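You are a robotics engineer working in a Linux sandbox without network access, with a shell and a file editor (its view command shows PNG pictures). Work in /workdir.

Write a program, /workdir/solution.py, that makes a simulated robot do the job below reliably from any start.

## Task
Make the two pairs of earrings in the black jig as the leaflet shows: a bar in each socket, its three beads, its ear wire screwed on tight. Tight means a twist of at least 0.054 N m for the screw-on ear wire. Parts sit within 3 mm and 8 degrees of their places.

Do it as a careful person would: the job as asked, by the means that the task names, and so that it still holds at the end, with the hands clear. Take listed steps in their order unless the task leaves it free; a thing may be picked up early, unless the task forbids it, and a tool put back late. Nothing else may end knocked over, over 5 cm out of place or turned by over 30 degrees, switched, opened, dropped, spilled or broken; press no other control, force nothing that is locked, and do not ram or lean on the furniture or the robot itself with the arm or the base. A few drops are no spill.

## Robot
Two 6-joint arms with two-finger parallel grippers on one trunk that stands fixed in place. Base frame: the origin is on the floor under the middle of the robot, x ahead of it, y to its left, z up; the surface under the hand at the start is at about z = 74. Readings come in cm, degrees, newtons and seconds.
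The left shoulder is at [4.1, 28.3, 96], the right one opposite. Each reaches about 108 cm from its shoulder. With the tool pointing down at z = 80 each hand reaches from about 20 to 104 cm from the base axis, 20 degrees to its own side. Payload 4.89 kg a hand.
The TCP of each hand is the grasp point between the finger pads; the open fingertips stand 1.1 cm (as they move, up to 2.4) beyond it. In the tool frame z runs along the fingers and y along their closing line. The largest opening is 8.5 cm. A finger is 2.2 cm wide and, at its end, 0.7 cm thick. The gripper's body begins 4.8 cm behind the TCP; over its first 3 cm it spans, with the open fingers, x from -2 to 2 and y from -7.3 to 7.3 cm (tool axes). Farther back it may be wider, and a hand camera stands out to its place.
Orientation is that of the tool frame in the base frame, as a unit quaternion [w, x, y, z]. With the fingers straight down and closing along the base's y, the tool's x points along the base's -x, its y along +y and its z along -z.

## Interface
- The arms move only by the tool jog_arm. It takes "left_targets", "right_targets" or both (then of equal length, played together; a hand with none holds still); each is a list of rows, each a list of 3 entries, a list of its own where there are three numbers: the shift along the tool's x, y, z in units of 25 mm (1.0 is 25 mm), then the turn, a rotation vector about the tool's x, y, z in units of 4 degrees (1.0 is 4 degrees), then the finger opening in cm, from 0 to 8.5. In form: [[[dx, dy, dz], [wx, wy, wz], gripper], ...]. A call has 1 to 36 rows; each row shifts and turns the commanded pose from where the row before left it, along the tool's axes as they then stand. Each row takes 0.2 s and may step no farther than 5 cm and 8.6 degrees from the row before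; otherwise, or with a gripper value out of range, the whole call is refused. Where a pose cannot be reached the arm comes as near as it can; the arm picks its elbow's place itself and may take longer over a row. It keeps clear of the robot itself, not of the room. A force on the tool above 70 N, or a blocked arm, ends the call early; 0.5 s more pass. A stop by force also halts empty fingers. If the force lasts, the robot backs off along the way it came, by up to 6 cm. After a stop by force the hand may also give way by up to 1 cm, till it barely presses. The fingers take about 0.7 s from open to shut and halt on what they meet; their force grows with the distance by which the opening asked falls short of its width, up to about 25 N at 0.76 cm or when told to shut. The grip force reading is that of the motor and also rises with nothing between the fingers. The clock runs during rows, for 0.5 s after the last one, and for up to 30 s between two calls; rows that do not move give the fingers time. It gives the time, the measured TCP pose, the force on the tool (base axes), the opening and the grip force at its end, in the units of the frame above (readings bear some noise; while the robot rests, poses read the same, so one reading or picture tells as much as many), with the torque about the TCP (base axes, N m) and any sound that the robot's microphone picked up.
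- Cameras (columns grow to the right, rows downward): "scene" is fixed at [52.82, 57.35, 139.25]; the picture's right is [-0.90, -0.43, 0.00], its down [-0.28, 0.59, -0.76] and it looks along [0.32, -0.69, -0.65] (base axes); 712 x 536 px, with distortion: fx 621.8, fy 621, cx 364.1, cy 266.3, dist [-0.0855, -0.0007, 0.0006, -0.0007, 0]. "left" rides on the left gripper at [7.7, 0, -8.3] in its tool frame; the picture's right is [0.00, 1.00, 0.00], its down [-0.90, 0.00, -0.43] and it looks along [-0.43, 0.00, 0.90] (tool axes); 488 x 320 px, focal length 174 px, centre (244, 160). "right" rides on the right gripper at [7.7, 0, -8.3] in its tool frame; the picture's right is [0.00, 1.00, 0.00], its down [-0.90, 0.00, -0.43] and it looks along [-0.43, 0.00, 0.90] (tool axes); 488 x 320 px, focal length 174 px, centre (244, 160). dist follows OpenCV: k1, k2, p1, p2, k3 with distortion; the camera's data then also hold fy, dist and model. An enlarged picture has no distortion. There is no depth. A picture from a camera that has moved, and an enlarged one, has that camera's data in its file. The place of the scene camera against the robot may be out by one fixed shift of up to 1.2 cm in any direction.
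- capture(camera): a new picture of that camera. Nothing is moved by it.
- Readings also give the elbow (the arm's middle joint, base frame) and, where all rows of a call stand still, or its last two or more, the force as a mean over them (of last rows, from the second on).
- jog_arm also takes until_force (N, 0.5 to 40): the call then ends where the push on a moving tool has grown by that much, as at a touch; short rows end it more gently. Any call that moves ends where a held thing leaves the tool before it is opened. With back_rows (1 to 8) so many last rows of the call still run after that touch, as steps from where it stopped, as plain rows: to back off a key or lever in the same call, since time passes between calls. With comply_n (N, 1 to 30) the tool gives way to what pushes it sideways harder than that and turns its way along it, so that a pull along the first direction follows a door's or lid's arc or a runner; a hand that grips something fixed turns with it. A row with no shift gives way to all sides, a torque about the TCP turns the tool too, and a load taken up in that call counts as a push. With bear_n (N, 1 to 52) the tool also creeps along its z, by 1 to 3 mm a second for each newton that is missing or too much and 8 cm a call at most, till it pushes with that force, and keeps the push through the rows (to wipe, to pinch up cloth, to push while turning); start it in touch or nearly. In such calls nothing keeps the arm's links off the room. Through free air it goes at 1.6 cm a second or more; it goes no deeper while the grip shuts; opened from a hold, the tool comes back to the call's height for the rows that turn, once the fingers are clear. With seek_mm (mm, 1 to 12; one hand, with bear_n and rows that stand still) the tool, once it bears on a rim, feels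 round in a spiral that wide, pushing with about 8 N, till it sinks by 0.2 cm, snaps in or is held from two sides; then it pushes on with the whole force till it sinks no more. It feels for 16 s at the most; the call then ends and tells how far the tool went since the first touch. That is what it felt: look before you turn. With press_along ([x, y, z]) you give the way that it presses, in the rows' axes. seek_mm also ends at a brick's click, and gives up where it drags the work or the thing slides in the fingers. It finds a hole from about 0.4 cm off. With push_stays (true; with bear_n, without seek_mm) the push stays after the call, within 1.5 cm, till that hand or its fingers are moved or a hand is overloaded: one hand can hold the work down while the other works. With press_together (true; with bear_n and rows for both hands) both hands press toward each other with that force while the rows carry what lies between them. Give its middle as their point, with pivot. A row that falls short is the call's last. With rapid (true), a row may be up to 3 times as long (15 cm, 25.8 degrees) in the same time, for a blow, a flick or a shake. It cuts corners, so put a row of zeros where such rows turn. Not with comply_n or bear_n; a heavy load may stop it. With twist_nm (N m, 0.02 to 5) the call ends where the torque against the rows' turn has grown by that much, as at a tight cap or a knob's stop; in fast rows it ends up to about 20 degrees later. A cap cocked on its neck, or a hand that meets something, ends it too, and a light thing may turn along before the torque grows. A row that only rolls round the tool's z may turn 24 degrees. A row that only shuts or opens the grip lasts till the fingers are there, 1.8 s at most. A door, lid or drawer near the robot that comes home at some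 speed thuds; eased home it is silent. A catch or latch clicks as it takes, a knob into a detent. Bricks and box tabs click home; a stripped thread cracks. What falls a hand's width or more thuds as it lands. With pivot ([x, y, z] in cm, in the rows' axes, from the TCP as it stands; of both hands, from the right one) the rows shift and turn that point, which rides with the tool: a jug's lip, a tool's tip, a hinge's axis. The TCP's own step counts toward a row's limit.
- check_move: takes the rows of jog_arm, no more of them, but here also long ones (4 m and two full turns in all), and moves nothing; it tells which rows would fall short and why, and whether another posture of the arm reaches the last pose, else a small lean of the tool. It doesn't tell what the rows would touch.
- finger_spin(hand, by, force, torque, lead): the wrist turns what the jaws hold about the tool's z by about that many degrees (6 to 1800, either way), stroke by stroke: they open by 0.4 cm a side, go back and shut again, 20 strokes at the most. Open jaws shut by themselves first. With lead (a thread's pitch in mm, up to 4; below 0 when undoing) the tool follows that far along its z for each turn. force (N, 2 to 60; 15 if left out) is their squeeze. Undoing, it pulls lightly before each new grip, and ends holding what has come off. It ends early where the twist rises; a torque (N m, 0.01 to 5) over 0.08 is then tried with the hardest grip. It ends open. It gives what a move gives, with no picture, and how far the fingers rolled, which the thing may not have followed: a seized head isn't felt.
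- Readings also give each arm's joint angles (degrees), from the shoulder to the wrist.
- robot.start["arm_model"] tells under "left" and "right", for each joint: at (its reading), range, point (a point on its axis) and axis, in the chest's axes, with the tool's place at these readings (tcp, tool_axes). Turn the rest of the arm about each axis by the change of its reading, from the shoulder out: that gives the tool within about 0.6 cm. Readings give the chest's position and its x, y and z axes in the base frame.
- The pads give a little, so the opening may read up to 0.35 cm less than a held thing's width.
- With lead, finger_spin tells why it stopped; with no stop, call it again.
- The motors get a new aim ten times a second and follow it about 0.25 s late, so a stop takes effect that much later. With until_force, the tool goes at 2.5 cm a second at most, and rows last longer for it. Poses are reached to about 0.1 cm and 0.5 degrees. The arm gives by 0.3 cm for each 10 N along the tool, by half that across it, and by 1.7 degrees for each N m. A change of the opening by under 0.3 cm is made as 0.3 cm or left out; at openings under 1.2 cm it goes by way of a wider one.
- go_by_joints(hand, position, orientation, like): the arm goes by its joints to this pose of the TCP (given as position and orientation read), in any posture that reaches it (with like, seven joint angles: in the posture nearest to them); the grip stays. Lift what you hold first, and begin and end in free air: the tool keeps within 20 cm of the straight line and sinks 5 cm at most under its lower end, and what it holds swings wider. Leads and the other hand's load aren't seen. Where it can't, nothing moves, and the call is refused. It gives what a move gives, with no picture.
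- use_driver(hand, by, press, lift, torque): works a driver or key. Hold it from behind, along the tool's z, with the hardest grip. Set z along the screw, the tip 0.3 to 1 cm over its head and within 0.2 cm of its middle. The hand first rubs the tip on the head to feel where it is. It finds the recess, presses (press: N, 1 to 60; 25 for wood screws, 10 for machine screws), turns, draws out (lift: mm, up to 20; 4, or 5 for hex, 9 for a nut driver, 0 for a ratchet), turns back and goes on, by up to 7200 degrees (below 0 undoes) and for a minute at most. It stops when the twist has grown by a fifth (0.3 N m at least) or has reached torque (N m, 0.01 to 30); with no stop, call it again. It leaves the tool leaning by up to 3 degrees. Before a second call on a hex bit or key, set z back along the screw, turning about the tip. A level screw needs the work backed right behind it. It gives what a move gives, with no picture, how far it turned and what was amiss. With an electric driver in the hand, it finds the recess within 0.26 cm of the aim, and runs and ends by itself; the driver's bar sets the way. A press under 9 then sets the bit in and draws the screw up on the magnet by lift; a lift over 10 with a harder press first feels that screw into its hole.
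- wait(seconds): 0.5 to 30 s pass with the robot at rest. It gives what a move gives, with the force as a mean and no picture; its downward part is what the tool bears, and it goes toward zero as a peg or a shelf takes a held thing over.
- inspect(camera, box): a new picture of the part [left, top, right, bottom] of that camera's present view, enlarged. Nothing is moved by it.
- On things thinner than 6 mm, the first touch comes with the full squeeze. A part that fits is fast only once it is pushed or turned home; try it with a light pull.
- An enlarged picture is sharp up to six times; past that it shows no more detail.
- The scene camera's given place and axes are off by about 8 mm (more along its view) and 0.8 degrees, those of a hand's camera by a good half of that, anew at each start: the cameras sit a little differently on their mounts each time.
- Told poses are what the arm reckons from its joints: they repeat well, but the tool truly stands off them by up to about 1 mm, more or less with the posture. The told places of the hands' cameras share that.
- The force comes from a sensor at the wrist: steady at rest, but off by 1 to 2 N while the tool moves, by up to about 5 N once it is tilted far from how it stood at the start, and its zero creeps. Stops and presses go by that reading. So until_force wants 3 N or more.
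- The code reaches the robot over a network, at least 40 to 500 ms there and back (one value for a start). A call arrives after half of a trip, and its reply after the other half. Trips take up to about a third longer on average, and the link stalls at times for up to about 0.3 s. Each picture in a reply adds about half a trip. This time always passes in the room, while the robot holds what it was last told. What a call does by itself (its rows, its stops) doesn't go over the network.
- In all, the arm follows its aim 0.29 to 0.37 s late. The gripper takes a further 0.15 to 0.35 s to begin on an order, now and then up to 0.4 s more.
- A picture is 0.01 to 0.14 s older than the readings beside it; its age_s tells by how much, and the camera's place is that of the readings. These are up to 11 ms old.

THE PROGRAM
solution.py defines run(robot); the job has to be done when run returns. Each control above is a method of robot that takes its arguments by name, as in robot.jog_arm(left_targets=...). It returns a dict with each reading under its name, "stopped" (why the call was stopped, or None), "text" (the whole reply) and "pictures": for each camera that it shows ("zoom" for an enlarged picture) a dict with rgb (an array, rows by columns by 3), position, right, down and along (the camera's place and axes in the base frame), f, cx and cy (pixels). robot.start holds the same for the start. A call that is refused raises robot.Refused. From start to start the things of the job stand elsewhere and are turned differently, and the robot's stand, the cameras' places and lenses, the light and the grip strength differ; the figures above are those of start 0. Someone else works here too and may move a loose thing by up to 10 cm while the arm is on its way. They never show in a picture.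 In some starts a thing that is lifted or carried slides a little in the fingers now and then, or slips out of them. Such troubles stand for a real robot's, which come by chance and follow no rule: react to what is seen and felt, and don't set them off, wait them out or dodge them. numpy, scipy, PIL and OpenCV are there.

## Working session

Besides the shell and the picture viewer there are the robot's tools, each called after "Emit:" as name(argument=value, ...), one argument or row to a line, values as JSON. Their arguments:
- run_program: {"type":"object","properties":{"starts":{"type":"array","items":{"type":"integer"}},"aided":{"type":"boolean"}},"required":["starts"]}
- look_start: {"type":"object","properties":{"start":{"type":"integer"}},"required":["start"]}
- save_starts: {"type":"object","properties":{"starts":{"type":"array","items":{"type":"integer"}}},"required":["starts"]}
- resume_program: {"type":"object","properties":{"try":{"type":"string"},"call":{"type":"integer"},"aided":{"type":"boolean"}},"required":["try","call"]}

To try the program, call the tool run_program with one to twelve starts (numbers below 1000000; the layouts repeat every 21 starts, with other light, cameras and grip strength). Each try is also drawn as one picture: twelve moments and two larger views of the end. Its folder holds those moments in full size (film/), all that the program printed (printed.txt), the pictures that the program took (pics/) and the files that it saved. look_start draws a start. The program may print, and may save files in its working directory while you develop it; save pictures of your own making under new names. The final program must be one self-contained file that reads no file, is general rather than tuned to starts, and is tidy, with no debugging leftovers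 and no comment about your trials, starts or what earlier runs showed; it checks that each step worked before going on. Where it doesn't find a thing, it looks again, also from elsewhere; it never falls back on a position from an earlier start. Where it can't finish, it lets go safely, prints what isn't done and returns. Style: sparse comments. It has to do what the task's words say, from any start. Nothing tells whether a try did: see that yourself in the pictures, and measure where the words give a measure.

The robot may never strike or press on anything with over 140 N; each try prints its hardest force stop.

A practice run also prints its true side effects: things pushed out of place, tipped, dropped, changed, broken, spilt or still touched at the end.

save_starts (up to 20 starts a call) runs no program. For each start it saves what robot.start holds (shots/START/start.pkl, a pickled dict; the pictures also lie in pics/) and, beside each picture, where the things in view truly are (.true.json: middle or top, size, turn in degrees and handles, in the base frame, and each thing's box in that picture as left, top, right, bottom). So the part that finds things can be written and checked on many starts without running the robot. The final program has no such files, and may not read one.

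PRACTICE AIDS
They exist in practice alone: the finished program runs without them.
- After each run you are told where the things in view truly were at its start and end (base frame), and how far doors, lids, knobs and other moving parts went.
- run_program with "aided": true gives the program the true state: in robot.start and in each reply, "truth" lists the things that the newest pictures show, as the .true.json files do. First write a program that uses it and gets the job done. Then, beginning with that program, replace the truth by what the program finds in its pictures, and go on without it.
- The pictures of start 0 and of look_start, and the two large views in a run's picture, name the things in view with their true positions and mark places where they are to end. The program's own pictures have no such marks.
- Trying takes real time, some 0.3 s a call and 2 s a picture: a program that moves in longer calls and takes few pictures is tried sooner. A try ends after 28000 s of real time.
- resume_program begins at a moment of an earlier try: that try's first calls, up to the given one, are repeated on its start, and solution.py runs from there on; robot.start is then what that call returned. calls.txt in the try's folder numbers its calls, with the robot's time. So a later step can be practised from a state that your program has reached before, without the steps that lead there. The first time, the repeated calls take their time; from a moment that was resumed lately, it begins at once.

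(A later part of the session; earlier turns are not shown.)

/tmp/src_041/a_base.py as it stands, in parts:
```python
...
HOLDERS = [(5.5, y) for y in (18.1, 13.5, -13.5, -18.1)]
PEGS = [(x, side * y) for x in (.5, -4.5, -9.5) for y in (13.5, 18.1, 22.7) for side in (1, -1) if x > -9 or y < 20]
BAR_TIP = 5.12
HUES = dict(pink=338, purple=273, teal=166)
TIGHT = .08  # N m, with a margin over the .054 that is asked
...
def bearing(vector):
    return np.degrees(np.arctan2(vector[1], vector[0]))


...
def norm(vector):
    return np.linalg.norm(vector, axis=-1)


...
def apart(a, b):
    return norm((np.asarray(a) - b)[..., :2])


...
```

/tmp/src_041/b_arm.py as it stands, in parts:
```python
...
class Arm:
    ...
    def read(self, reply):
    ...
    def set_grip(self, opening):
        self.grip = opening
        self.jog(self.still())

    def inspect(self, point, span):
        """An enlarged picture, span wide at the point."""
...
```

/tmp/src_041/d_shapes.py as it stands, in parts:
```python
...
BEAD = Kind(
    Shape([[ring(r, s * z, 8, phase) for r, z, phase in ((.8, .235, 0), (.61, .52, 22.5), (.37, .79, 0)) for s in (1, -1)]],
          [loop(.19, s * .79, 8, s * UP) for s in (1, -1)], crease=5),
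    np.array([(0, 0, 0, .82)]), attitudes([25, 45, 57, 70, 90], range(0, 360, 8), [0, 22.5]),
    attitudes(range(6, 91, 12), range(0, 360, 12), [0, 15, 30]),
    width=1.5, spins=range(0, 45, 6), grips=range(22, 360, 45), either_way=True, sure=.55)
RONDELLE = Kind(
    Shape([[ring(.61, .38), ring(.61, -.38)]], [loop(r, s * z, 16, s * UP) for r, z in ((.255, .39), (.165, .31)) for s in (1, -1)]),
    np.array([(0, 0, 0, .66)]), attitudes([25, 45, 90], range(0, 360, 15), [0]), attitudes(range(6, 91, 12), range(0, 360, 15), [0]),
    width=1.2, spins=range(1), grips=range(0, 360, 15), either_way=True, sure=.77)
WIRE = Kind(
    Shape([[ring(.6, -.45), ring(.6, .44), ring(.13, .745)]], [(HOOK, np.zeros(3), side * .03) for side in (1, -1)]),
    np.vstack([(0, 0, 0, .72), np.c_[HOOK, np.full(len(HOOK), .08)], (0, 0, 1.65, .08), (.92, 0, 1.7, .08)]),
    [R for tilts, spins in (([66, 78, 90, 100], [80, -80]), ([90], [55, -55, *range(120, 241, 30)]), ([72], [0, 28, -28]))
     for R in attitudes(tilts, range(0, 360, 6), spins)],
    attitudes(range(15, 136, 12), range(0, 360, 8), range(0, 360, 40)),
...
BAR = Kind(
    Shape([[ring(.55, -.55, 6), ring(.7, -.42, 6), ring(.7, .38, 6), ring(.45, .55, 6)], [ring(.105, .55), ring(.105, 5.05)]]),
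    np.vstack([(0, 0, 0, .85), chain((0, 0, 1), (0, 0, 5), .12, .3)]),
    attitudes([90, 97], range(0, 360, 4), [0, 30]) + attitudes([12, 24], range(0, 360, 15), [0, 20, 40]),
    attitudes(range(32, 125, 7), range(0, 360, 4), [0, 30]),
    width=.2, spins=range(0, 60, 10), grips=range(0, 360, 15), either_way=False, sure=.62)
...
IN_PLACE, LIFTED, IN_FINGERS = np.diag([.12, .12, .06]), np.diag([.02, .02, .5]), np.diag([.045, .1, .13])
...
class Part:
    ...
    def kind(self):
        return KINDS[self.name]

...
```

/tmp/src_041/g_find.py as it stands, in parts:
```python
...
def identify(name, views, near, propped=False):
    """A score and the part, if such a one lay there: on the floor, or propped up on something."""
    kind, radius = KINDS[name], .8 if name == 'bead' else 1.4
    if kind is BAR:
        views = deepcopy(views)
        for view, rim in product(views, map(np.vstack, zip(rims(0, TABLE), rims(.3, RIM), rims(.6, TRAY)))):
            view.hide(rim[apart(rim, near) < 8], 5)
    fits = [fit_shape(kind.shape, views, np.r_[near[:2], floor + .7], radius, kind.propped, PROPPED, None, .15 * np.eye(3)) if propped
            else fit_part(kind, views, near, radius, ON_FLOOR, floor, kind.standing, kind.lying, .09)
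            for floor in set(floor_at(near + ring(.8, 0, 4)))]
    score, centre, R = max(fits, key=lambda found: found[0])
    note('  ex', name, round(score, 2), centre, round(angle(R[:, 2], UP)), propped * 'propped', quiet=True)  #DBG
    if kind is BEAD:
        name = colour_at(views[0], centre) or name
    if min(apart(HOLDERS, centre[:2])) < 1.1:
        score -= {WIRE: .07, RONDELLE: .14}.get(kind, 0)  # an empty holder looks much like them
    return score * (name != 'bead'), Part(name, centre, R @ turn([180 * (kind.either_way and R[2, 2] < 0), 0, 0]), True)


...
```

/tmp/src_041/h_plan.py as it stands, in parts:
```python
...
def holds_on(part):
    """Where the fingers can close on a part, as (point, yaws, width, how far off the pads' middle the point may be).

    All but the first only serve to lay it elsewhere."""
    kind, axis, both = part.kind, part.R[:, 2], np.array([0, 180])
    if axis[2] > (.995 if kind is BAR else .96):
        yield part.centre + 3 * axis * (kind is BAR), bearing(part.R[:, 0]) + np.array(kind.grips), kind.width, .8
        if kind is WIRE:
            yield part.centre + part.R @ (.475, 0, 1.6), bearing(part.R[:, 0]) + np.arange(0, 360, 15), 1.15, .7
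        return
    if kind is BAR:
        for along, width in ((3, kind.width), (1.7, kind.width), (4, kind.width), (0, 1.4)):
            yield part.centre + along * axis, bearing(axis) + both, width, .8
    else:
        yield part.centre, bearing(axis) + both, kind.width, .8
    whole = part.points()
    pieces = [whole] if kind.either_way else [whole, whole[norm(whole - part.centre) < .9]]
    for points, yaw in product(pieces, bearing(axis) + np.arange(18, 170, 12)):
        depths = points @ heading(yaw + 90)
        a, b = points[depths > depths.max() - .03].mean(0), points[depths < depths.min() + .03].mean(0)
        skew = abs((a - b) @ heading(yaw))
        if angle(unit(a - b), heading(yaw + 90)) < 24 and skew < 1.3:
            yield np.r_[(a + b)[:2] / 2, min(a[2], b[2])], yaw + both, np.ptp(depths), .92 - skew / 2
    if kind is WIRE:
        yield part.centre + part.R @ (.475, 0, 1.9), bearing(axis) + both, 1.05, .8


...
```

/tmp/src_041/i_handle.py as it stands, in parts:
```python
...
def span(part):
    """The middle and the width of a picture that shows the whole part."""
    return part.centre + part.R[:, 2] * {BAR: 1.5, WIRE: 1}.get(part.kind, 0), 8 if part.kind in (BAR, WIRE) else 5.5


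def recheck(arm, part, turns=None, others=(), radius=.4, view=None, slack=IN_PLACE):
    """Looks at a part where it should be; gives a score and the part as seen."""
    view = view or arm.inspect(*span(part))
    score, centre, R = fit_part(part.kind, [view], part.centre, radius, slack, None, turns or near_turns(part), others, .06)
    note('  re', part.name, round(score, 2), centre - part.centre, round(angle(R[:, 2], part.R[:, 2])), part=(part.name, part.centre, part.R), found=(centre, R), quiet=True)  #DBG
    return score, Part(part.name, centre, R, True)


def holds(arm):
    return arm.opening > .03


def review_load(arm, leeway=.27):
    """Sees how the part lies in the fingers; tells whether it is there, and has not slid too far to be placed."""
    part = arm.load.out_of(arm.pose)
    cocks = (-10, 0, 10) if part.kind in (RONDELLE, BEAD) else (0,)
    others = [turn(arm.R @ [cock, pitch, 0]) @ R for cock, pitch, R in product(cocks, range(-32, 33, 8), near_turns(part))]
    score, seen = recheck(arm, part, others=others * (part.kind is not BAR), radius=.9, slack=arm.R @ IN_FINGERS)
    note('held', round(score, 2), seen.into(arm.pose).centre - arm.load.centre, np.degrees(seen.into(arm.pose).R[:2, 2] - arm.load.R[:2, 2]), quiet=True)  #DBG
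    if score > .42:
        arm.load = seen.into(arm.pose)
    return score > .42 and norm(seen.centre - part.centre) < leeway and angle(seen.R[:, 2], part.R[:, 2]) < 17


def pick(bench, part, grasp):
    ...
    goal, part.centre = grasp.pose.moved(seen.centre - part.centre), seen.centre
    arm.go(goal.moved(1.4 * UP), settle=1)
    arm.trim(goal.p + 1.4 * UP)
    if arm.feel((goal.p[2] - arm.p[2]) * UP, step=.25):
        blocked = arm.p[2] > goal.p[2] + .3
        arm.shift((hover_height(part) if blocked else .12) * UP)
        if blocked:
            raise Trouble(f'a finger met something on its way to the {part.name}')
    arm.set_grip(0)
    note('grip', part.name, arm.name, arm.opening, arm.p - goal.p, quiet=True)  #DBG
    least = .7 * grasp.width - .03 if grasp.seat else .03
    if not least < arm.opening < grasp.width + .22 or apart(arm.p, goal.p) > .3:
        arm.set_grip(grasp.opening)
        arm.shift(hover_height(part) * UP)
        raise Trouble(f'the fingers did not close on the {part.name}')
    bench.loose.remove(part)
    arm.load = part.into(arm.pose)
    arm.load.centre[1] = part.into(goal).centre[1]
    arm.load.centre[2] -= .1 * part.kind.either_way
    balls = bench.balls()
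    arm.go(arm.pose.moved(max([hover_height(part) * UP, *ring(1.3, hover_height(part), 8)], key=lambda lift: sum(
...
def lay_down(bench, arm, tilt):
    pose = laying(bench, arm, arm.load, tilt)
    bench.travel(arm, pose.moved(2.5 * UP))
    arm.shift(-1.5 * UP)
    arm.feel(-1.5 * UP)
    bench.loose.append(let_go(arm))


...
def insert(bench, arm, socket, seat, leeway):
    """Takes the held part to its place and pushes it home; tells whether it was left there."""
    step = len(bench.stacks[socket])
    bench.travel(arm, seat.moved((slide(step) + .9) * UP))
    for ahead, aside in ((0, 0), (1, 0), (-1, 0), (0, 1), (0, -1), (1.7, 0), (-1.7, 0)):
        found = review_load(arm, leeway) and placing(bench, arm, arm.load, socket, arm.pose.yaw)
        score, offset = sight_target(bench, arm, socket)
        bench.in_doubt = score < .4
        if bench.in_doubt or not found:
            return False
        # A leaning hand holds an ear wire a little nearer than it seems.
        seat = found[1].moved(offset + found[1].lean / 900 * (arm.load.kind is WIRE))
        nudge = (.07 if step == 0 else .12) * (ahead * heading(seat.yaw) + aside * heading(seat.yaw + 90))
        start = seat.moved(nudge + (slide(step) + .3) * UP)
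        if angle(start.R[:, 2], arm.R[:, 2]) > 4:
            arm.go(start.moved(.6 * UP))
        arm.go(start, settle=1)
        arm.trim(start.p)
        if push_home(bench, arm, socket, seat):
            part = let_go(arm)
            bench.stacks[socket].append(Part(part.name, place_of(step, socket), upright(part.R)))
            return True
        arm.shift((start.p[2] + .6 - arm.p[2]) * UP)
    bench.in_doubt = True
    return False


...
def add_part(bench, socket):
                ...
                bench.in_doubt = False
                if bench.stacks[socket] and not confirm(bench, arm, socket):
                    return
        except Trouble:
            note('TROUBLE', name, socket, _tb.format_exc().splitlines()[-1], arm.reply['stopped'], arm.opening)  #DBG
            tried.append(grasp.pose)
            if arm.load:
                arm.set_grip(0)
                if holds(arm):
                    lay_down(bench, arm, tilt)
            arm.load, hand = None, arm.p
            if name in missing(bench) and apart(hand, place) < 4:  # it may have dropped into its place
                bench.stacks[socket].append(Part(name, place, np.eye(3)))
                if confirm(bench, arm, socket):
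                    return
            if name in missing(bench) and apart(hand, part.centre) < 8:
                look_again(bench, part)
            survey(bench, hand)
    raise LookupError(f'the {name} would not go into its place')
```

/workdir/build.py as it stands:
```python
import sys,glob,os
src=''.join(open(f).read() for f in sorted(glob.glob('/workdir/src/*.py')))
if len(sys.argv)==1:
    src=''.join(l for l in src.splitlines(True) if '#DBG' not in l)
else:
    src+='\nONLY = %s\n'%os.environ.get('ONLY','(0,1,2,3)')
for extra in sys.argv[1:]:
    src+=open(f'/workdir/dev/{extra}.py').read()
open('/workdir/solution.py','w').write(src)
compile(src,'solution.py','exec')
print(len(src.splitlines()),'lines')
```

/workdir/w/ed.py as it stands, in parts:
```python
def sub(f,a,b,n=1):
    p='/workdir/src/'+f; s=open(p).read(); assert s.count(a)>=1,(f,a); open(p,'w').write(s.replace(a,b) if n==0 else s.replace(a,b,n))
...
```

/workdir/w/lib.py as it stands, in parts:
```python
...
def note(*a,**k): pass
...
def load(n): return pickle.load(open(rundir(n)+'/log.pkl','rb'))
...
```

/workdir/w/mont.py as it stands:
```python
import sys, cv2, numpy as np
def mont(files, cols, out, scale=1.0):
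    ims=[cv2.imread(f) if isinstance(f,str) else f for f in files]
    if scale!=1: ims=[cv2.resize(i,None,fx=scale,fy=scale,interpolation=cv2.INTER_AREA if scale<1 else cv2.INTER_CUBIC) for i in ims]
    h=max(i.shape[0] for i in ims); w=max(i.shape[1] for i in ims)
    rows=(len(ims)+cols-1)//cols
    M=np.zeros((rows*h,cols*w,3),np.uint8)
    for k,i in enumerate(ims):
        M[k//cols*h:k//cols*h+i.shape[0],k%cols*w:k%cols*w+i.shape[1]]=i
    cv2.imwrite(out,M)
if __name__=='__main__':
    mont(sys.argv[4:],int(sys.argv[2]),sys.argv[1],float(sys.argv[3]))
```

```bash
cd /workdir; cat > w/t_wp.py <<'E'
import glob,re,collections,numpy as np
res=collections.defaultdict(list)
for f in sorted(glob.glob('runs/039_*/notes.txt')+glob.glob('runs/041*/notes.txt')):
    L=open(f).read().splitlines(); cur=None
    for l in L:
        m=re.match(r'(\d+) plan (\w+) (\d) (\w+) \[(.*?)\] lies (\d+) tilt (-?\d+) \[(.*?)\] (\S+) (\S+) (.*) t ',l)
        if m:
            cur=None
            if m[2]=='wire' and m[11]!='None': cur=dict(run=f[5:-10].replace('start',''),call=m[1],arm=m[4],tilt=m[7],seat=m[11],sock=m[3],p=[],off=[],held=[]); res[0].append(cur)
        elif cur:
            g=re.match(r'\d+ push wire (\w+) (\S+) \[(.*?)\]',l)
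            if g: cur['p'].append(float(g[2]))
            g=re.match(r'\d+ caught\? \S+ \S+ (\S+)',l)
            if g: cur['p'][-1]=f"{cur['p'][-1]}{'C' if float(g[1])>.17 else 'x'}"
            g=re.match(r'\d+ held \S+ \[(.*?)\] \[(.*?)\]',l)
            if g: cur['held'].append((np.array(g[1].split(),float),np.array(g[2].split(),float)))
n=collections.Counter()
for c in res[0]:
    if c['p']: n[len(c['p'])]+=1
    if len(c['p'])>1: print(c['run'],c['call'],c['arm'],c['sock'],c['tilt'],c['seat'],*c['p'],'| held',*c['held'][0])
print(n)
E
python3 w/t_wp.py | cut -c1-200
```

```text
039_46 722 left 3 -36 (-14, 55) 0.36 0.31 0.1 | held [-0.01  0.02 -0.1 ] [ 0.03 -0.05]
039_49 529 right 1 -36 (23, 51) 0.35 0.13 | held [0.02 0.1  0.15] [ 0.01 -0.06]
039_49 709 left 3 -36 (-16, 52) 0.3 0.34 -0.16 | held [ 0.01 -0.09  0.07] [-0.    0.05]
039_50 725 left 3 -36 (-18, 52) 0.32 0.13 | held [ 0.   -0.09  0.02] [0.03 0.12]
039_52 587 right 2 -36 (6, 53) 0.32 0.07 | held [ 0.01 -0.13  0.06] [2.67 1.46]
039_53 630 right 3 -36 (14, 51) 0.24 0.12 | held [ 0.02 -0.02  0.11] [ 0.02 -0.02]
039_57 680 right 2 -36 (12, 55) 0.28 0.35 0.35 0.32 0.11 | held [ 0.   -0.25  0.02] [-0.01  0.03]
039_59 566 right 2 -36 (13, 55) 0.33 0.33 0.36 0.4 0.36 0.11 | held [ 0.02 -0.14  0.12] [2.43 1.92]
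039_59 667 right 3 -36 (15, 52) 0.34 0.15 | held [ 0.01 -0.11  0.06] [0.05 0.11]
039_61 548 right 1 -36 (11, 51) 0.31 0.09 | held [ 0.02 -0.09  0.13] [3.36 1.35]
041_64 592 right 2 -36 (16, 53) 0.3x 0.3x 0.3x 0.24x 0.31x 0.27x 0.35x | held [ 0.    0.13 -0.  ] [ 0.22 -1.69]
041_64 802 right 3 -36 (22, 51) 0.36x 0.12 | held [0.01 0.1  0.1 ] [ 0.   -0.07]
041_66 397 left 0 -36 (-17, 52) 0.33x 0.34x 0.37x 0.37x 0.35x 0.14 | held [0.02 0.09 0.16] [ 0.02 -0.05]
041_67 438 left 0 -45 (-13, 44) 0.29x 0.31x 0.08 | held [-0.    0.01 -0.01] [0.01 0.01]
041_70 490 right 1 -36 (18, 53) 0.28x 0.14 | held [0.03 0.07 0.21] [ 0.   -0.05]
041_70 592 right 2 -36 (17, 53) 0.35x 0.12 | held [ 0.   -0.09  0.  ] [1.56 0.7 ]
041_71 492 right 1 -36 (15, 52) 0.32x 0.18 | held [0.   0.12 0.01] [0.05 0.09]
041_71 590 right 2 -36 (15, 52) 0.27x 0.09 | held [0.03 0.08 0.17] [-0.   -0.04]
041_73 411 left 0 -36 (-16, 53) 0.36x 0.38x 0.39x 0.4x 0.37x 0.14 | held [ 0.01 -0.1   0.08] [1.98 0.11]
Counter({1: 66, 2: 11, 3: 3, 6: 3, 5: 1, 7: 1})
```

```bash
cd /workdir; cat w/t_rand.py; echo ------; cat w/t_sim.py; echo -----; cat w/states.py; ls runs/*/states.pkl | wc -l; cat w/ed.py
```

```text
# random lying/standing parts near obstacles: how often is there no grasp?
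exec(open('/workdir/w/lib.py').read())
rng=np.random.default_rng(int(sys.argv[2])); name=sys.argv[1]; kind=KINDS[name]; res=[]
B=[bench_of((32,s),states((32,s))[-1]) for s in (1,3,11,12,19)]
step=[i for i,(n,_) in enumerate(STEPS) if name in n][0]
for b in B: b.loose=[]; b.stacks=[s[:step] for s in b.stacks]
while len(res)<int(sys.argv[3]):
    b=B[len(res)%len(B)]
    if name=='wire': R=turn([0,0,rng.uniform(0,360)])@turn([0,90,0])@turn([0,0,rng.choice([75,-75])])
    elif name=='rondelle': R=turn([0,0,rng.uniform(0,360)])@turn([0,rng.choice([0,0,90]),0])
    else: R=turn([0,0,rng.uniform(0,360)])@turn([0,rng.choice([0,25,57,90]),0])
    c=np.array([rng.uniform(-21,10),rng.uniform(-30,30),0]); c[2]=floor_at(c)+kind.shape.height(R)
    if floor_at(c)==JIG_TOP: continue
    p=Part(name,c,R); pts=kind.shape.points@R.T+c
    d=(apart(pts[::4,None],b.fixed[:,:3])-b.fixed[:,3]+.05).min()
    if not 0<d<.4 or len(set(floor_at(pts)))>1: continue
    b.loose=[p]; g=plan(b,p,1,[]); res.append(0 if g is None else 1 if g.seat is None else 2)
    if g is None:
        try: a,q,w=dragging(b,p); d=(a.name,round(q.yaw),q.lean,p.into(q).centre,w)
        except LookupError: d=None
        print(len(res)%len(B),c,R[:,2],R[:,0],d)
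print(name,np.bincount(res))
------
# t_sim.py name seed count where : follows plan -> lay/drag -> plan on paper
exec(open('/workdir/w/lib.py').read())
rng=np.random.default_rng(int(sys.argv[2])); name=sys.argv[1]; kind=KINDS[name]; res=[]
B=[bench_of((32,s),states((32,s))[-1]) for s in (1,3,11,12,19)]+[bench_of((40,10),states((40,10))[0])]
step=[i for i,(n,_) in enumerate(STEPS) if name in n][-1]
full=[[list(s) for s in b.stacks] for b in B]
def rest(p):
    if p.R[2,2]>.97: R=upright(p.R)
    else: R=min(kind.lying,key=lambda R:np.abs(R-p.R).sum() if not kind.either_way else np.abs(R[:,2]-p.R[:,2]).sum()) if kind is not BAR else turn([0,0,bearing(p.R[:,2])])@turn([0,95,0])
    c=p.centre.copy(); c[2]=floor_at(c)+kind.shape.height(R); return Part(name,c,R)
while len(res)<int(sys.argv[3]):
    k=len(res)%len(B); b=B[k]; socket=rng.integers(4)
    b.stacks=[[Part(STEPS[j][0][i],place_of(j,i),turn([0,0,rng.uniform(0,360)])) for j in range(step+(i<socket))] for i in range(4)]
    if name=='wire': R=turn([0,0,rng.uniform(0,360)])@(turn([0,90,0])@turn([0,0,rng.choice([75,-75])]) if rng.random()<.8 else np.eye(3))
    elif name=='rondelle': R=turn([0,0,rng.uniform(0,360)])@turn([0,rng.choice([0,0,90]),0])
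    elif name=='bar': R=turn([0,0,rng.uniform(0,360)])@turn([0,95,0])
    else: R=turn([0,0,rng.uniform(0,360)])@turn([0,rng.choice([0,25,57,90]),0])
    c=np.array([rng.uniform(-5,6),rng.uniform(-11,11),0]) if sys.argv[4]=='jig' else np.array([rng.uniform(-21,10),rng.uniform(-30,30),0])
    c[2]=floor_at(c)+kind.shape.height(R); p=Part(name,c,R); pts=p.points(); b.loose=[]; balls=b.balls()
    if (norm(pts[::3,None]-balls[:,:3])-balls[:,3]).min()<-.03 or (pts[:,2]<floor_at(pts)-.03).any() or apart([(0,y) for y in SOCKETS],c[:2]).min()<1.4: continue
    way=[]; c0=c; t=time.time()
    for _ in range(7):
        b.loose=[p]; g=plan(b,p,socket,[])
        if g is None:
            try: a,q,w=dragging(b,p)
            except LookupError: way.append('STUCK'); break
            way.append(f'drag({bearing(w):.0f},{norm(q.lean):.0f})'); p=rest(Part(name,p.centre+w,p.R))
        elif g.seat: way.append('ok'); break
        else:
            held=p.into(g.pose); b.loose=[]; g.arm.opening=g.width
            try: q=laying(b,g.arm,held,g.pose.lean@heading(g.pose.yaw))
            except Trouble: way.append('NOWHERE'); break
            p=rest(held.out_of(q)); way.append('stand' if p.R[2,2]>.99 else 'lay')
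    res.append(way[-1]=='ok')
    if not res[-1] or len(way)>2 or 'drag' in way[0]: print(k,socket,c0,R[:,2],*way,f'{time.time()-t:.0f}s',flush=True)
print(name,sum(res),len(res))
-----
import sys,pickle,io,contextlib; sys.path.insert(0,'/workdir/w')
import replay as rp
def state(b):
    P=lambda p:p and (p.name,p.centre.tolist(),p.R.tolist(),p.seen)
    return dict(arms=[(a.jig.origin.tolist(),float(a.jig.yaw),a.fix.tolist(),float(a.grip),P(a.load)) for a in b.arms],loose=[P(p) for p in b.loose],stacks=[[P(p) for p in s] for s in b.stacks],tight=sorted(b.tight))
for a in sys.argv[1:]:
    r=tuple(map(int,a.split('_'))); g={}; f=rp.rundir(r)+'/solution.py'
    exec(compile(open(f).read(),f,'exec'),g); R=rp.Replay(r); g['REC']=R; out=[]
    plan=g['plan']
    def spy(bench,part,socket,tried):
        out.append(dict(state(bench),call=R.i-1,part=bench.loose.index(part),socket=socket)); return plan(bench,part,socket,tried)
    g['plan']=spy
    with contextlib.redirect_stdout(io.StringIO()):
        try: g['_run'](R)
        except BaseException as e: pass
    pickle.dump(out,open(rp.rundir(r)+'/states.pkl','wb')); print(a,len(out),R.i,len(R.log),flush=True)
20
def sub(f,a,b,n=1):
    p='/workdir/src/'+f; s=open(p).read(); assert s.count(a)>=1,(f,a); open(p,'w').write(s.replace(a,b) if n==0 else s.replace(a,b,n))
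def between(f,a,b,new):
    p='/workdir/src/'+f; s=open(p).read(); i=s.index(a); j=s.index(b,i) if b else len(s); open(p,'w').write(s[:i]+new+s[j:])
```

```bash
cd /workdir; cat > /tmp/e1.py <<'E'
exec(open('/workdir/w/ed.py').read())
sub('h_plan.py',"""        yield part.centre + 3 * axis * (kind is BAR), bearing(part.R[:, 0]) + np.array(kind.grips), kind.width, .8
""","""        leeway = .8 if kind in (BAR, BEAD) else .62  # a round part would shoot out from the pads' edges
        yield part.centre + 3 * axis * (kind is BAR), bearing(part.R[:, 0]) + np.array(kind.grips), kind.width, leeway
""")
sub('i_handle.py',"""    score, seen = recheck(arm, part, others=others * (part.kind is not BAR), radius=.9, slack=arm.R @ IN_FINGERS)
""","""    view, slack = arm.inspect(*span(part)), arm.R @ IN_FINGERS
    score, seen = recheck(arm, part, others=others * (part.kind is not BAR), radius=.9, view=view, slack=slack)
    if norm(seen.centre - part.centre) > .3:
        unmoved = recheck(arm, part, radius=.2, view=view, slack=slack)
        if unmoved[0] > score - .1 and norm(unmoved[1].centre - seen.centre) > .3:
            score, seen = unmoved
""")
sub('i_handle.py',"""    arm.set_grip(0)
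    note('grip'""","""    free = arm.force
    arm.set_grip(0)
    note('grip'""")
sub('i_handle.py',"""    if not least < arm.opening < grasp.width + .22 or apart(arm.p, goal.p) > .3:
""","""    wedged = part.kind.either_way and apart(arm.force, free) > 2
    if wedged or not least < arm.opening < grasp.width + .22 or apart(arm.p, goal.p) > .3:
""")
sub('i_handle.py',"found[1].lean / 900","found[1].lean / 520")
sub('i_handle.py',"""                if holds(arm):
                    lay_down(bench, arm, tilt)
            arm.load, hand""","""                if holds(arm):
                    lay_down(bench, arm, tilt)
                else:
                    arm.set_grip(1.3)  # a hook is too thin to be felt
            arm.load, hand""")
sub('a_base.py',"""BAR_TIP = 5.12
""","""CORNERS = [(x, side * y) for x, y in ((-17, 26.4), (11, 26.4), (-2.4, 9.1), (2.4, 9.1)) for side in (1, -1)]
BAR_TIP = 5.12
""")
sub('g_find.py',"""    if min(apart(HOLDERS, centre[:2])) < 1.1:
        score -= {WIRE: .07, RONDELLE: .14}.get(kind, 0)  # an empty holder looks much like them
""","""    if min(apart(HOLDERS + CORNERS, centre[:2])) < 1.1:
        score -= {WIRE: .07, RONDELLE: .14}.get(kind, 0)  # empty holders and corners look much like them
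""")
E
python3 /tmp/e1.py; timeout 500 python3 w/t_rand.py rondelle 1 60 | cut -c1-200
```

```text
4 [ -2.2  -27.96  -2.09] [0. 0. 1.] [-0.58 -0.81  0.  ] ('right', -75, array([ 10.35, -38.64,   0.  ]), array([1.29, 0.  , 2.6 ]), array([-0.9 , -1.56,  0.  ]))
4 [-15.56 -25.74  -1.29] [0. 0. 1.] [0.22 0.97 0.  ] ('right', -120, array([-12.  , -20.78,   0.  ]), array([1.12, 0.  , 2.64]), array([0.9 , 1.56, 0.  ]))
3 [-15.79 -25.5   -1.29] [0. 0. 1.] [-0.29  0.96  0.  ] ('right', 0, array([0., 0., 0.]), array([0.  , 0.  , 2.67]), array([1.27, 1.27, 0.  ]))
4 [  0.58 -22.18  -1.29] [0. 0. 1.] [0.22 0.98 0.  ] ('right', -75, array([  6.21, -23.18,   0.  ]), array([1.12, 0.  , 2.64]), array([-0.47,  1.74,  0.  ]))
rondelle [ 4 10 46]
```

```bash
cd /workdir; cat > w/t_snd.py <<'E'
exec(open('/workdir/w/lib.py').read())
import collections
for d in sorted(glob.glob('runs/%s_*'%sys.argv[1])):
    n=(int(d[5:8]),int(d.split('start')[1])); i=-1; out=[]; F=0; tw=[]
    for name,kw,r in load(n):
        if name=='tag':
            if r[0]=='tight': tw.append(r[3])
            continue
        i+=1
        out+=[(i,l[7:]) for l in r.get('text','').splitlines() if l.startswith('heard')]
        for a in('left','right'):
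            if a+'_wrist_force' in r: F=max(F,norm(np.array(r[a+'_wrist_force'])))
    print(n,out,'Fmax',round(F,1),tw)
E
python3 w/t_snd.py 041 | cut -c1-220; python3 build.py wrap
```

```text
(41, 62) [] Fmax 6.1 [0.17, 0.23, 0.15, 0.16]
(41, 63) [] Fmax 5.0 [0.2, 0.19, 0.23, 0.19]
(41, 64) [] Fmax 6.9 [0.23, 0.23, 0.21, 0.24]
(41, 65) [(292, 'thud')] Fmax 3.6 []
(41, 66) [] Fmax 4.7 [0.26, 0.33, 0.29, 0.36]
(41, 67) [] Fmax 3.8 [0.16, 0.17, 0.23, 0.15]
(41, 68) [] Fmax 4.2 [0.19, 0.14, 0.23, 0.14]
(41, 69) [(178, 'thud')] Fmax 4.1 [0.21, 0.32, 0.26, 0.22]
(41, 70) [] Fmax 8.7 [0.2, 0.31, 0.2, 0.19]
(41, 71) [] Fmax 5.5 [0.2, 0.18, 0.2, 0.19]
(41, 72) [] Fmax 4.9 [0.34, 0.29, 0.29, 0.25]
(41, 73) [] Fmax 6.5 [0.25, 0.25, 0.3, 0.32]
1658 lines
```

Emit:
run_program(
  starts=[74,75,76,77,78,79,80,81,82,83,84,86],
)

```text
start 74: the program ran to its end; ended at 1428 s after 720 calls; force stops 0; side effects: none; picture: runs/042_start74/film.png
truly, at the start (base frame, cm): earring bar middle [89.7, 8.3, 77.6], turned -90.0 degrees; chunky pink bicone middle [62.5, 2.7, 74.7], turned -108.0 degrees; silver rondelle middle [68.5, -14.7, 75.2], turned -177.0 degrees; chunky pink bicone middle [84.9, 9.7, 75.6], turned 168.0 degrees; earring bar middle [89.7, 12.9, 77.6], turned -90.0 degrees; chunky pink bicone middle [77.9, -15.1, 75.6], turned -56.0 degrees; silver rondelle middle [69.9, -20.8, 75.2], turned 89.0 degrees; chunky pink bicone middle [69.9, 10.8, 75.6], turned -165.0 degrees; earring bar middle [89.7, -18.7, 77.6], turned -90.0 degrees; chunky purple bicone middle [70.3, -4.4, 75.6], turned 28.0 degrees; silver rondelle middle [71.6, -23.7, 75.2], turned 59.0 degrees; chunky teal bicone middle [65.3, -7.9, 74.8], turned 152.0 degrees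; earring bar middle [89.7, -23.3, 77.6], turned -90.0 degrees; chunky purple bicone middle [72.1, -34.2, 74.8], turned -59.0 degrees; silver rondelle middle [71.0, 2.3, 75.2], turned 13.0 degrees; chunky teal bicone middle [83.7, -30.1, 75.6], turned 141.0 degrees
truly, at the end (base frame, cm): earring bar middle [84.2, -2.9, 78.8], turned -94.0 degrees; chunky pink bicone middle [84.2, 1.5, 80.3], turned 179.0 degrees; silver rondelle middle [84.2, -2.9, 79.1], turned -155.0 degrees; chunky pink bicone middle [84.2, 1.4, 77.9], turned -154.0 degrees; earring bar middle [84.2, 1.5, 78.8], turned -95.0 degrees; chunky pink bicone middle [84.2, -2.9, 80.3], turned -44.0 degrees; silver rondelle middle [84.2, -7.3, 79.1], turned 127.0 degrees; chunky pink bicone middle [84.2, -2.9, 77.9], turned 162.0 degrees; earring bar middle [84.2, -7.3, 78.8], turned -95.0 degrees; chunky purple bicone middle [84.2, -7.3, 77.9], turned 72.0 degrees; silver rondelle middle [84.2, -11.7, 79.1], turned 85.0 degrees; chunky teal bicone middle [84.2, -11.7, 80.3], turned 165.0 degrees; earring bar middle [84.2, -11.7, 78.8], turned -95.0 degrees; chunky purple bicone middle [84.2, -11.7, 77.9], turned 72.0 degrees; silver rondelle middle [84.2, 1.5, 79.1], turned -5.0 degrees; chunky teal bicone middle [84.2, -7.3, 80.3], turned 92.0 degrees
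18 cal left [84.09 -5.18 76.46] -0.2 [ 0.64 -0.39  0.    0.78  0.5  -0.34] 1.0
35 cal right [84.32 -5.26 76.55] 0.02 [ 0.51  0.32 -0.44 -0.04  0.04  0.27] 0.99
37 leaflet [16.6  -4.8  -2.48] -8.399999999999999 0.95
92 survey missing [] t 118.9
125 push bar True 0.3 [-0.   -0.01] [-0.3 -0.1 -0.2]
267 push rondelle True -0.22 [ 0.04 -0.1 ] [-0.5 -0.6  1.3]
408 push wire True 0.13 [ 0.01 -0.  ] [-2.9 -0.1  2.9]
472 tight 14 16 0.17 1.24 t 820.8
491 push wire True 0.14 [0.06 0.04] [-3.6  0.7  2.6]
550 tight 13 199 0.14 1.2 t 1012.1
568 push wire True 0.09 [ 0.06 -0.02] [-0.8 -0.8  2.6]
633 tight 14 21 0.18 1.24 t 1215.1
652 push wire True 0.11 [0.01 0.03] [-3.2 -0.1  2.7]
712 tight 14 16 0.17 1.24 t 1413.9
calls 721 real 2904 cpu 68

start 75: the program ran to its end; ended at 1355 s after 731 calls; force stops 0; side effects: none; picture: runs/042_start75/film.png
truly, at the start (base frame, cm): earring bar middle [61.7, 4.7, 77.6], turned 0.0 degrees; chunky pink bicone middle [69.7, -12.9, 75.6], turned 65.0 degrees; silver rondelle middle [63.4, -14.0, 75.2], turned -1.0 degrees; chunky pink bicone middle [85.1, -8.1, 75.6], turned 102.0 degrees; earring bar middle [57.1, 4.7, 77.6], turned 0.0 degrees; chunky pink bicone middle [62.7, -9.5, 75.6], turned 71.0 degrees; silver rondelle middle [53.8, -13.2, 75.2], turned 148.0 degrees; chunky pink bicone middle [46.4, -0.7, 74.8], turned -94.0 degrees; earring bar middle [88.7, 4.7, 77.6], turned 0.0 degrees; chunky purple bicone middle [90.1, -17.1, 75.6], turned 81.0 degrees; silver rondelle middle [63.0, -6.1, 75.2], turned -115.0 degrees; chunky teal bicone middle [94.9, -19.7, 74.8], turned 64.0 degrees; earring bar middle [93.3, 4.7, 77.6], turned 0.0 degrees; chunky purple bicone middle [107.0, -9.3, 74.8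], turned -60.0 degrees; silver rondelle middle [86.0, -15.7, 75.2], turned -142.0 degrees; chunky teal bicone middle [98.5, -11.6, 75.6], turned -57.0 degrees
truly, at the end (base frame, cm): earring bar middle [73.0, -0.8, 78.8], turned -5.0 degrees; chunky pink bicone middle [68.6, -0.7, 80.3], turned 94.0 degrees; silver rondelle middle [81.8, -0.9, 79.1], turned -8.0 degrees; chunky pink bicone middle [73.0, -0.7, 80.3], turned -178.0 degrees; earring bar middle [68.6, -0.7, 78.8], turned -2.0 degrees; chunky pink bicone middle [73.0, -0.8, 77.9], turned 27.0 degrees; silver rondelle middle [68.6, -0.7, 79.1], turned -164.0 degrees; chunky pink bicone middle [68.5, -0.7, 77.9], turned -64.0 degrees; earring bar middle [77.4, -0.8, 78.8], turned -62.0 degrees; chunky purple bicone middle [77.4, -0.9, 77.9], turned 72.0 degrees; silver rondelle middle [73.0, -0.8, 79.1], turned -68.0 degrees; chunky teal bicone middle [81.8, -0.9, 80.3], turned 7.0 degrees; earring bar middle [81.8, -0.8, 78.8], turned -1.0 degrees; chunky purple bicone middle [81.8, -0.9, 77.9], turned 29.0 degrees; silver rondelle middle [77.4, -0.8, 79.1], turned 142.0 degrees; chunky teal bicone middle [77.4, -0.9, 80.3], turned -40.0 degrees
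18 cal left [75.27 -0.72 76.58] 89.56 [-0.41  0.16  0.15 -0.04  0.41 -0.91] 0.99
35 cal right [75.18 -0.84 76.46] 90.23 [ 0.58  0.26 -0.08  0.45  0.44  0.46] 0.99
38 leaflet [15.4   1.2  -2.48] 5.600000000000005 0.82
98 survey missing [] t 126.7
403 push wire True 0.09 [-0.03 -0.02] [-1.4   0.71  5.  ]
458 tight 13 179 0.2 1.2 t 743.6
464 plan wire 1 left [ 7.2  28.16 -1.9 ] lies 86 tilt 0 [-1.25  0.75  1.91] 3.7002882765171443 3.0 None t 746.1
471 LAY DOWN wire 1
494 push wire True 0.09 [0.04 0.07] [0.31 1.6  3.1 ]
549 tight 13 169 0.2 1.2 t 948.9
555 plan wire 2 right [ -9.34 -11.84  -1.05] lies 89 tilt 0 [-0.5   0.    1.93] 2.5 1.5 None t 955.4
562 LAY DOWN wire 2
584 push wire True 0.11 [-0.   -0.03] [0.21 1.3  4.2 ]
639 tight 13 176 0.18 1.2 t 1149.4
657 push wire True 0.32 [-0.06 -0.02] [0.1 1.1 3.7]
660 caught? 0.7 0.76 0.01 of 0.36 lean 50
665 push wire True 0.11 [ 0.12 -0.07] [-0.09  1.5   3.1 ]
723 tight 14 14 0.3 1.25 t 1341.0
calls 732 real 2832 cpu 88

start 76: the program ran to its end; ended at 1743 s after 912 calls; force stops 0; side effects: none; picture: runs/042_start76/film.png
truly, at the start (base frame, cm): earring bar middle [89.7, 13.3, 77.6], turned -90.0 degrees; chunky pink bicone middle [70.3, 2.9, 75.6], turned 139.0 degrees; silver rondelle middle [65.4, -13.4, 74.4], turned 165.0 degrees; chunky pink bicone middle [93.8, 28.5, 74.8], turned 163.0 degrees; earring bar middle [89.7, 17.9, 77.6], turned -90.0 degrees; chunky pink bicone middle [69.8, 17.9, 75.6], turned 144.0 degrees; silver rondelle middle [72.2, -10.6, 75.2], turned 58.0 degrees; chunky pink bicone middle [73.4, 21.1, 75.6], turned 37.0 degrees; earring bar middle [89.7, -13.7, 77.6], turned -90.0 degrees; chunky purple bicone middle [70.4, -17.1, 75.6], turned -151.0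 degrees; silver rondelle middle [84.4, -17.5, 75.2], turned 67.0 degrees; chunky teal bicone middle [62.7, 14.3, 74.7], turned -161.0 degrees; earring bar middle [89.7, -18.3, 77.6], turned -90.0 degrees; chunky purple bicone middle [71.4, -22.8, 75.6], turned -91.0 degrees; silver rondelle middle [81.5, -15.3, 75.2], turned 25.0 degrees; chunky teal bicone middle [89.1, -34.1, 74.8], turned 15.0 degrees
truly, at the end (base frame, cm): chunky pink bicone middle [84.1, 2.0, 77.9], turned 118.0 degrees; silver rondelle middle [84.1, -6.8, 79.1], turned -180.0 degrees; chunky pink bicone middle [84.2, 6.5, 77.9], turned -153.0 degrees; earring bar middle [84.2, 6.4, 78.8], turned -95.0 degrees; chunky pink bicone middle [84.1, 2.0, 80.3], turned 145.0 degrees; silver rondelle middle [84.2, 6.5, 79.1], turned 58.0 degrees; chunky pink bicone middle [84.2, 6.5, 80.3], turned 2.0 degrees; earring bar middle [84.2, -2.4, 78.8], turned -94.0 degrees; chunky purple bicone middle [84.2, -2.4, 77.9], turned -109.0 degrees; silver rondelle middle [84.2, -2.4, 79.1], turned 143.0 degrees; chunky teal bicone middle [84.1, -6.8, 80.3], turned 180.0 degrees; earring bar middle [84.2, -6.8, 78.8], turned -89.0 degrees; chunky purple bicone middle [84.1, -6.8, 77.9], turned -64.0 degrees; silver rondelle middle [84.2, 2.0, 79.1], turned 72.0 degrees; chunky teal bicone middle [84.2, -2.4, 80.3], turned 48.0 degrees; screw-on ear wire middle [84.4, -2.6, 82.6], turned 128.0 degrees
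 [84.35 -0.19 76.55] 0.02 [ 0.61 -0.13 -0.01  0.21 -0.13  0.2 ] 0.99
35 cal right [84.22 -0.21 76.42] 0.29 [ 0.46  0.03 -0.35 -0.33  0.36  0.09] 0.99
37 leaflet [16.2   4.4  -2.48] 3.552713678800501e-15 0.86
94 survey missing [] t 136.3
127 push bar True 0.25 [ 0.07 -0.03] [-0.3 -0.2  0.4]
132 push bar True 0.26 [ 0.01 -0.03] [-0.4 -0.2  0.6]
404 push teal True 2.12 [-0.04 -0.  ] [0.8 0.4 1.4]
419 TROUBLE teal 3 <run_path>.Trouble: the teal did not stay in its place None 2.81
448 plan wire 0 left [-18.43   7.59  -1.76] lies 60 tilt 0 [-0.91  0.01  1.87] 2.3820279311232553 3.0 None t 716.5
455 LAY DOWN wire 0
479 push wire True 0.33 [0.01 0.  ] [ 0.6 -0.1  1.7]
482 caught? 0.63 0.62 0.0 of 0.29 lean 52
487 push wire True 0.31 [ 0.05 -0.05] [ 0.9 -0.3  2.2]
490 caught? 0.6 0.7 0.03 of 0.37 lean 52
497 push wire True 0.12 [-0.13  0.05] [ 0.7 -0.5  1. ]
557 tight 13 189 0.23 1.24 t 1002.2
577 push wire True 0.31 [0.02 0.  ] [ 1.  -0.4  1.8]
580 caught? 0.66 0.64 0.02 of 0.31 lean 52
586 push wire True 0.33 [ 0.1  -0.05] [ 0.6 -0.5  1. ]
589 caught? 0.68 0.67 -0.0 of 0.38 lean 52
594 push wire True 0.31 [-0.05 -0.02] [ 0.6 -0.2  1.3]
597 caught? 0.71 0.75 0.02 of 0.4 lean 52
603 push wire True 0.33 [0.06 0.06] [ 0.1 -0.1  1.5]
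606 caught? 0.71 0.68 0.03 of 0.32 lean 52
611 push wire True 0.3 [-0.04 -0.09] [ 1.  -0.1  1.7]
614 caught? 0.69 0.71 0.0 of 0.43 lean 52
620 push wire True 0.31 [ 0.18 -0.01] [ 0.7 -0.7  1.3]
623 caught? 0.67 0.69 0.01 of 0.39 lean 52
629 push wire True 0.08 [-0.15  0.12] [1.1 0.7 1.5]
685 tight 13 178 0.18 1.21 t 1254.2
704 push wire True 0.3 [0.01 0.03] [ 0.5 -0.4  1.6]
707 caught? 0.65 0.72 -0.0 of 0.38 lean 54
712 push wire True 0.29 [ 0.17 -0.06] [ 0.4 -0.4  1.3]
715 caught? 0.68 0.74 -0.01 of 0.38 lean 54
722 push wire True 0.28 [-0.05  0.05] [ 0.6 -0.5  1.4]
725 caught? 0.66 0.72 0.01 of 0.36 lean 53
731 push wire True 0.32 [0.16 0.17] [ 0.4 -0.9  1.4]
734 caught? 0.65 0.73 -0.03 of 0.33 lean 54
739 push wire True 0.28 [-0.03 -0.1 ] [ 0.9 -0.7  2.4]
742 caught? 0.69 0.71 -0.02 of 0.25 lean 54
748 push wire True 0.28 [ 0.28 -0.11] [ 0.5 -0.8  1.5]
751 caught? 0.58 0.73 -0.03 of 0.39 lean 54
756 push wire True 0.1 [-0.21  0.06] [ 0.2 -1.4  0.9]
812 tight 13 179 0.19 1.21 t 1499.8
818 plan wire 3 right [-18.36  -5.89  -1.89] lies 89 tilt 0 [-0.46  0.94  1.84] 4.0724663070553095 4.8 None t 1502.6
825 LAY DOWN wire 3
848 push wire True 0.14 [0.04 0.01] [-1.99  1.51  3.4 ]
904 tight 13 174 0.19 1.21 t 1728.7
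calls 913 real 3632 cpu 95

start 77: the program ran to its end; ended at 1617 s after 736 calls; force stops 0; side effects: none; picture: runs/042_start77/film.png
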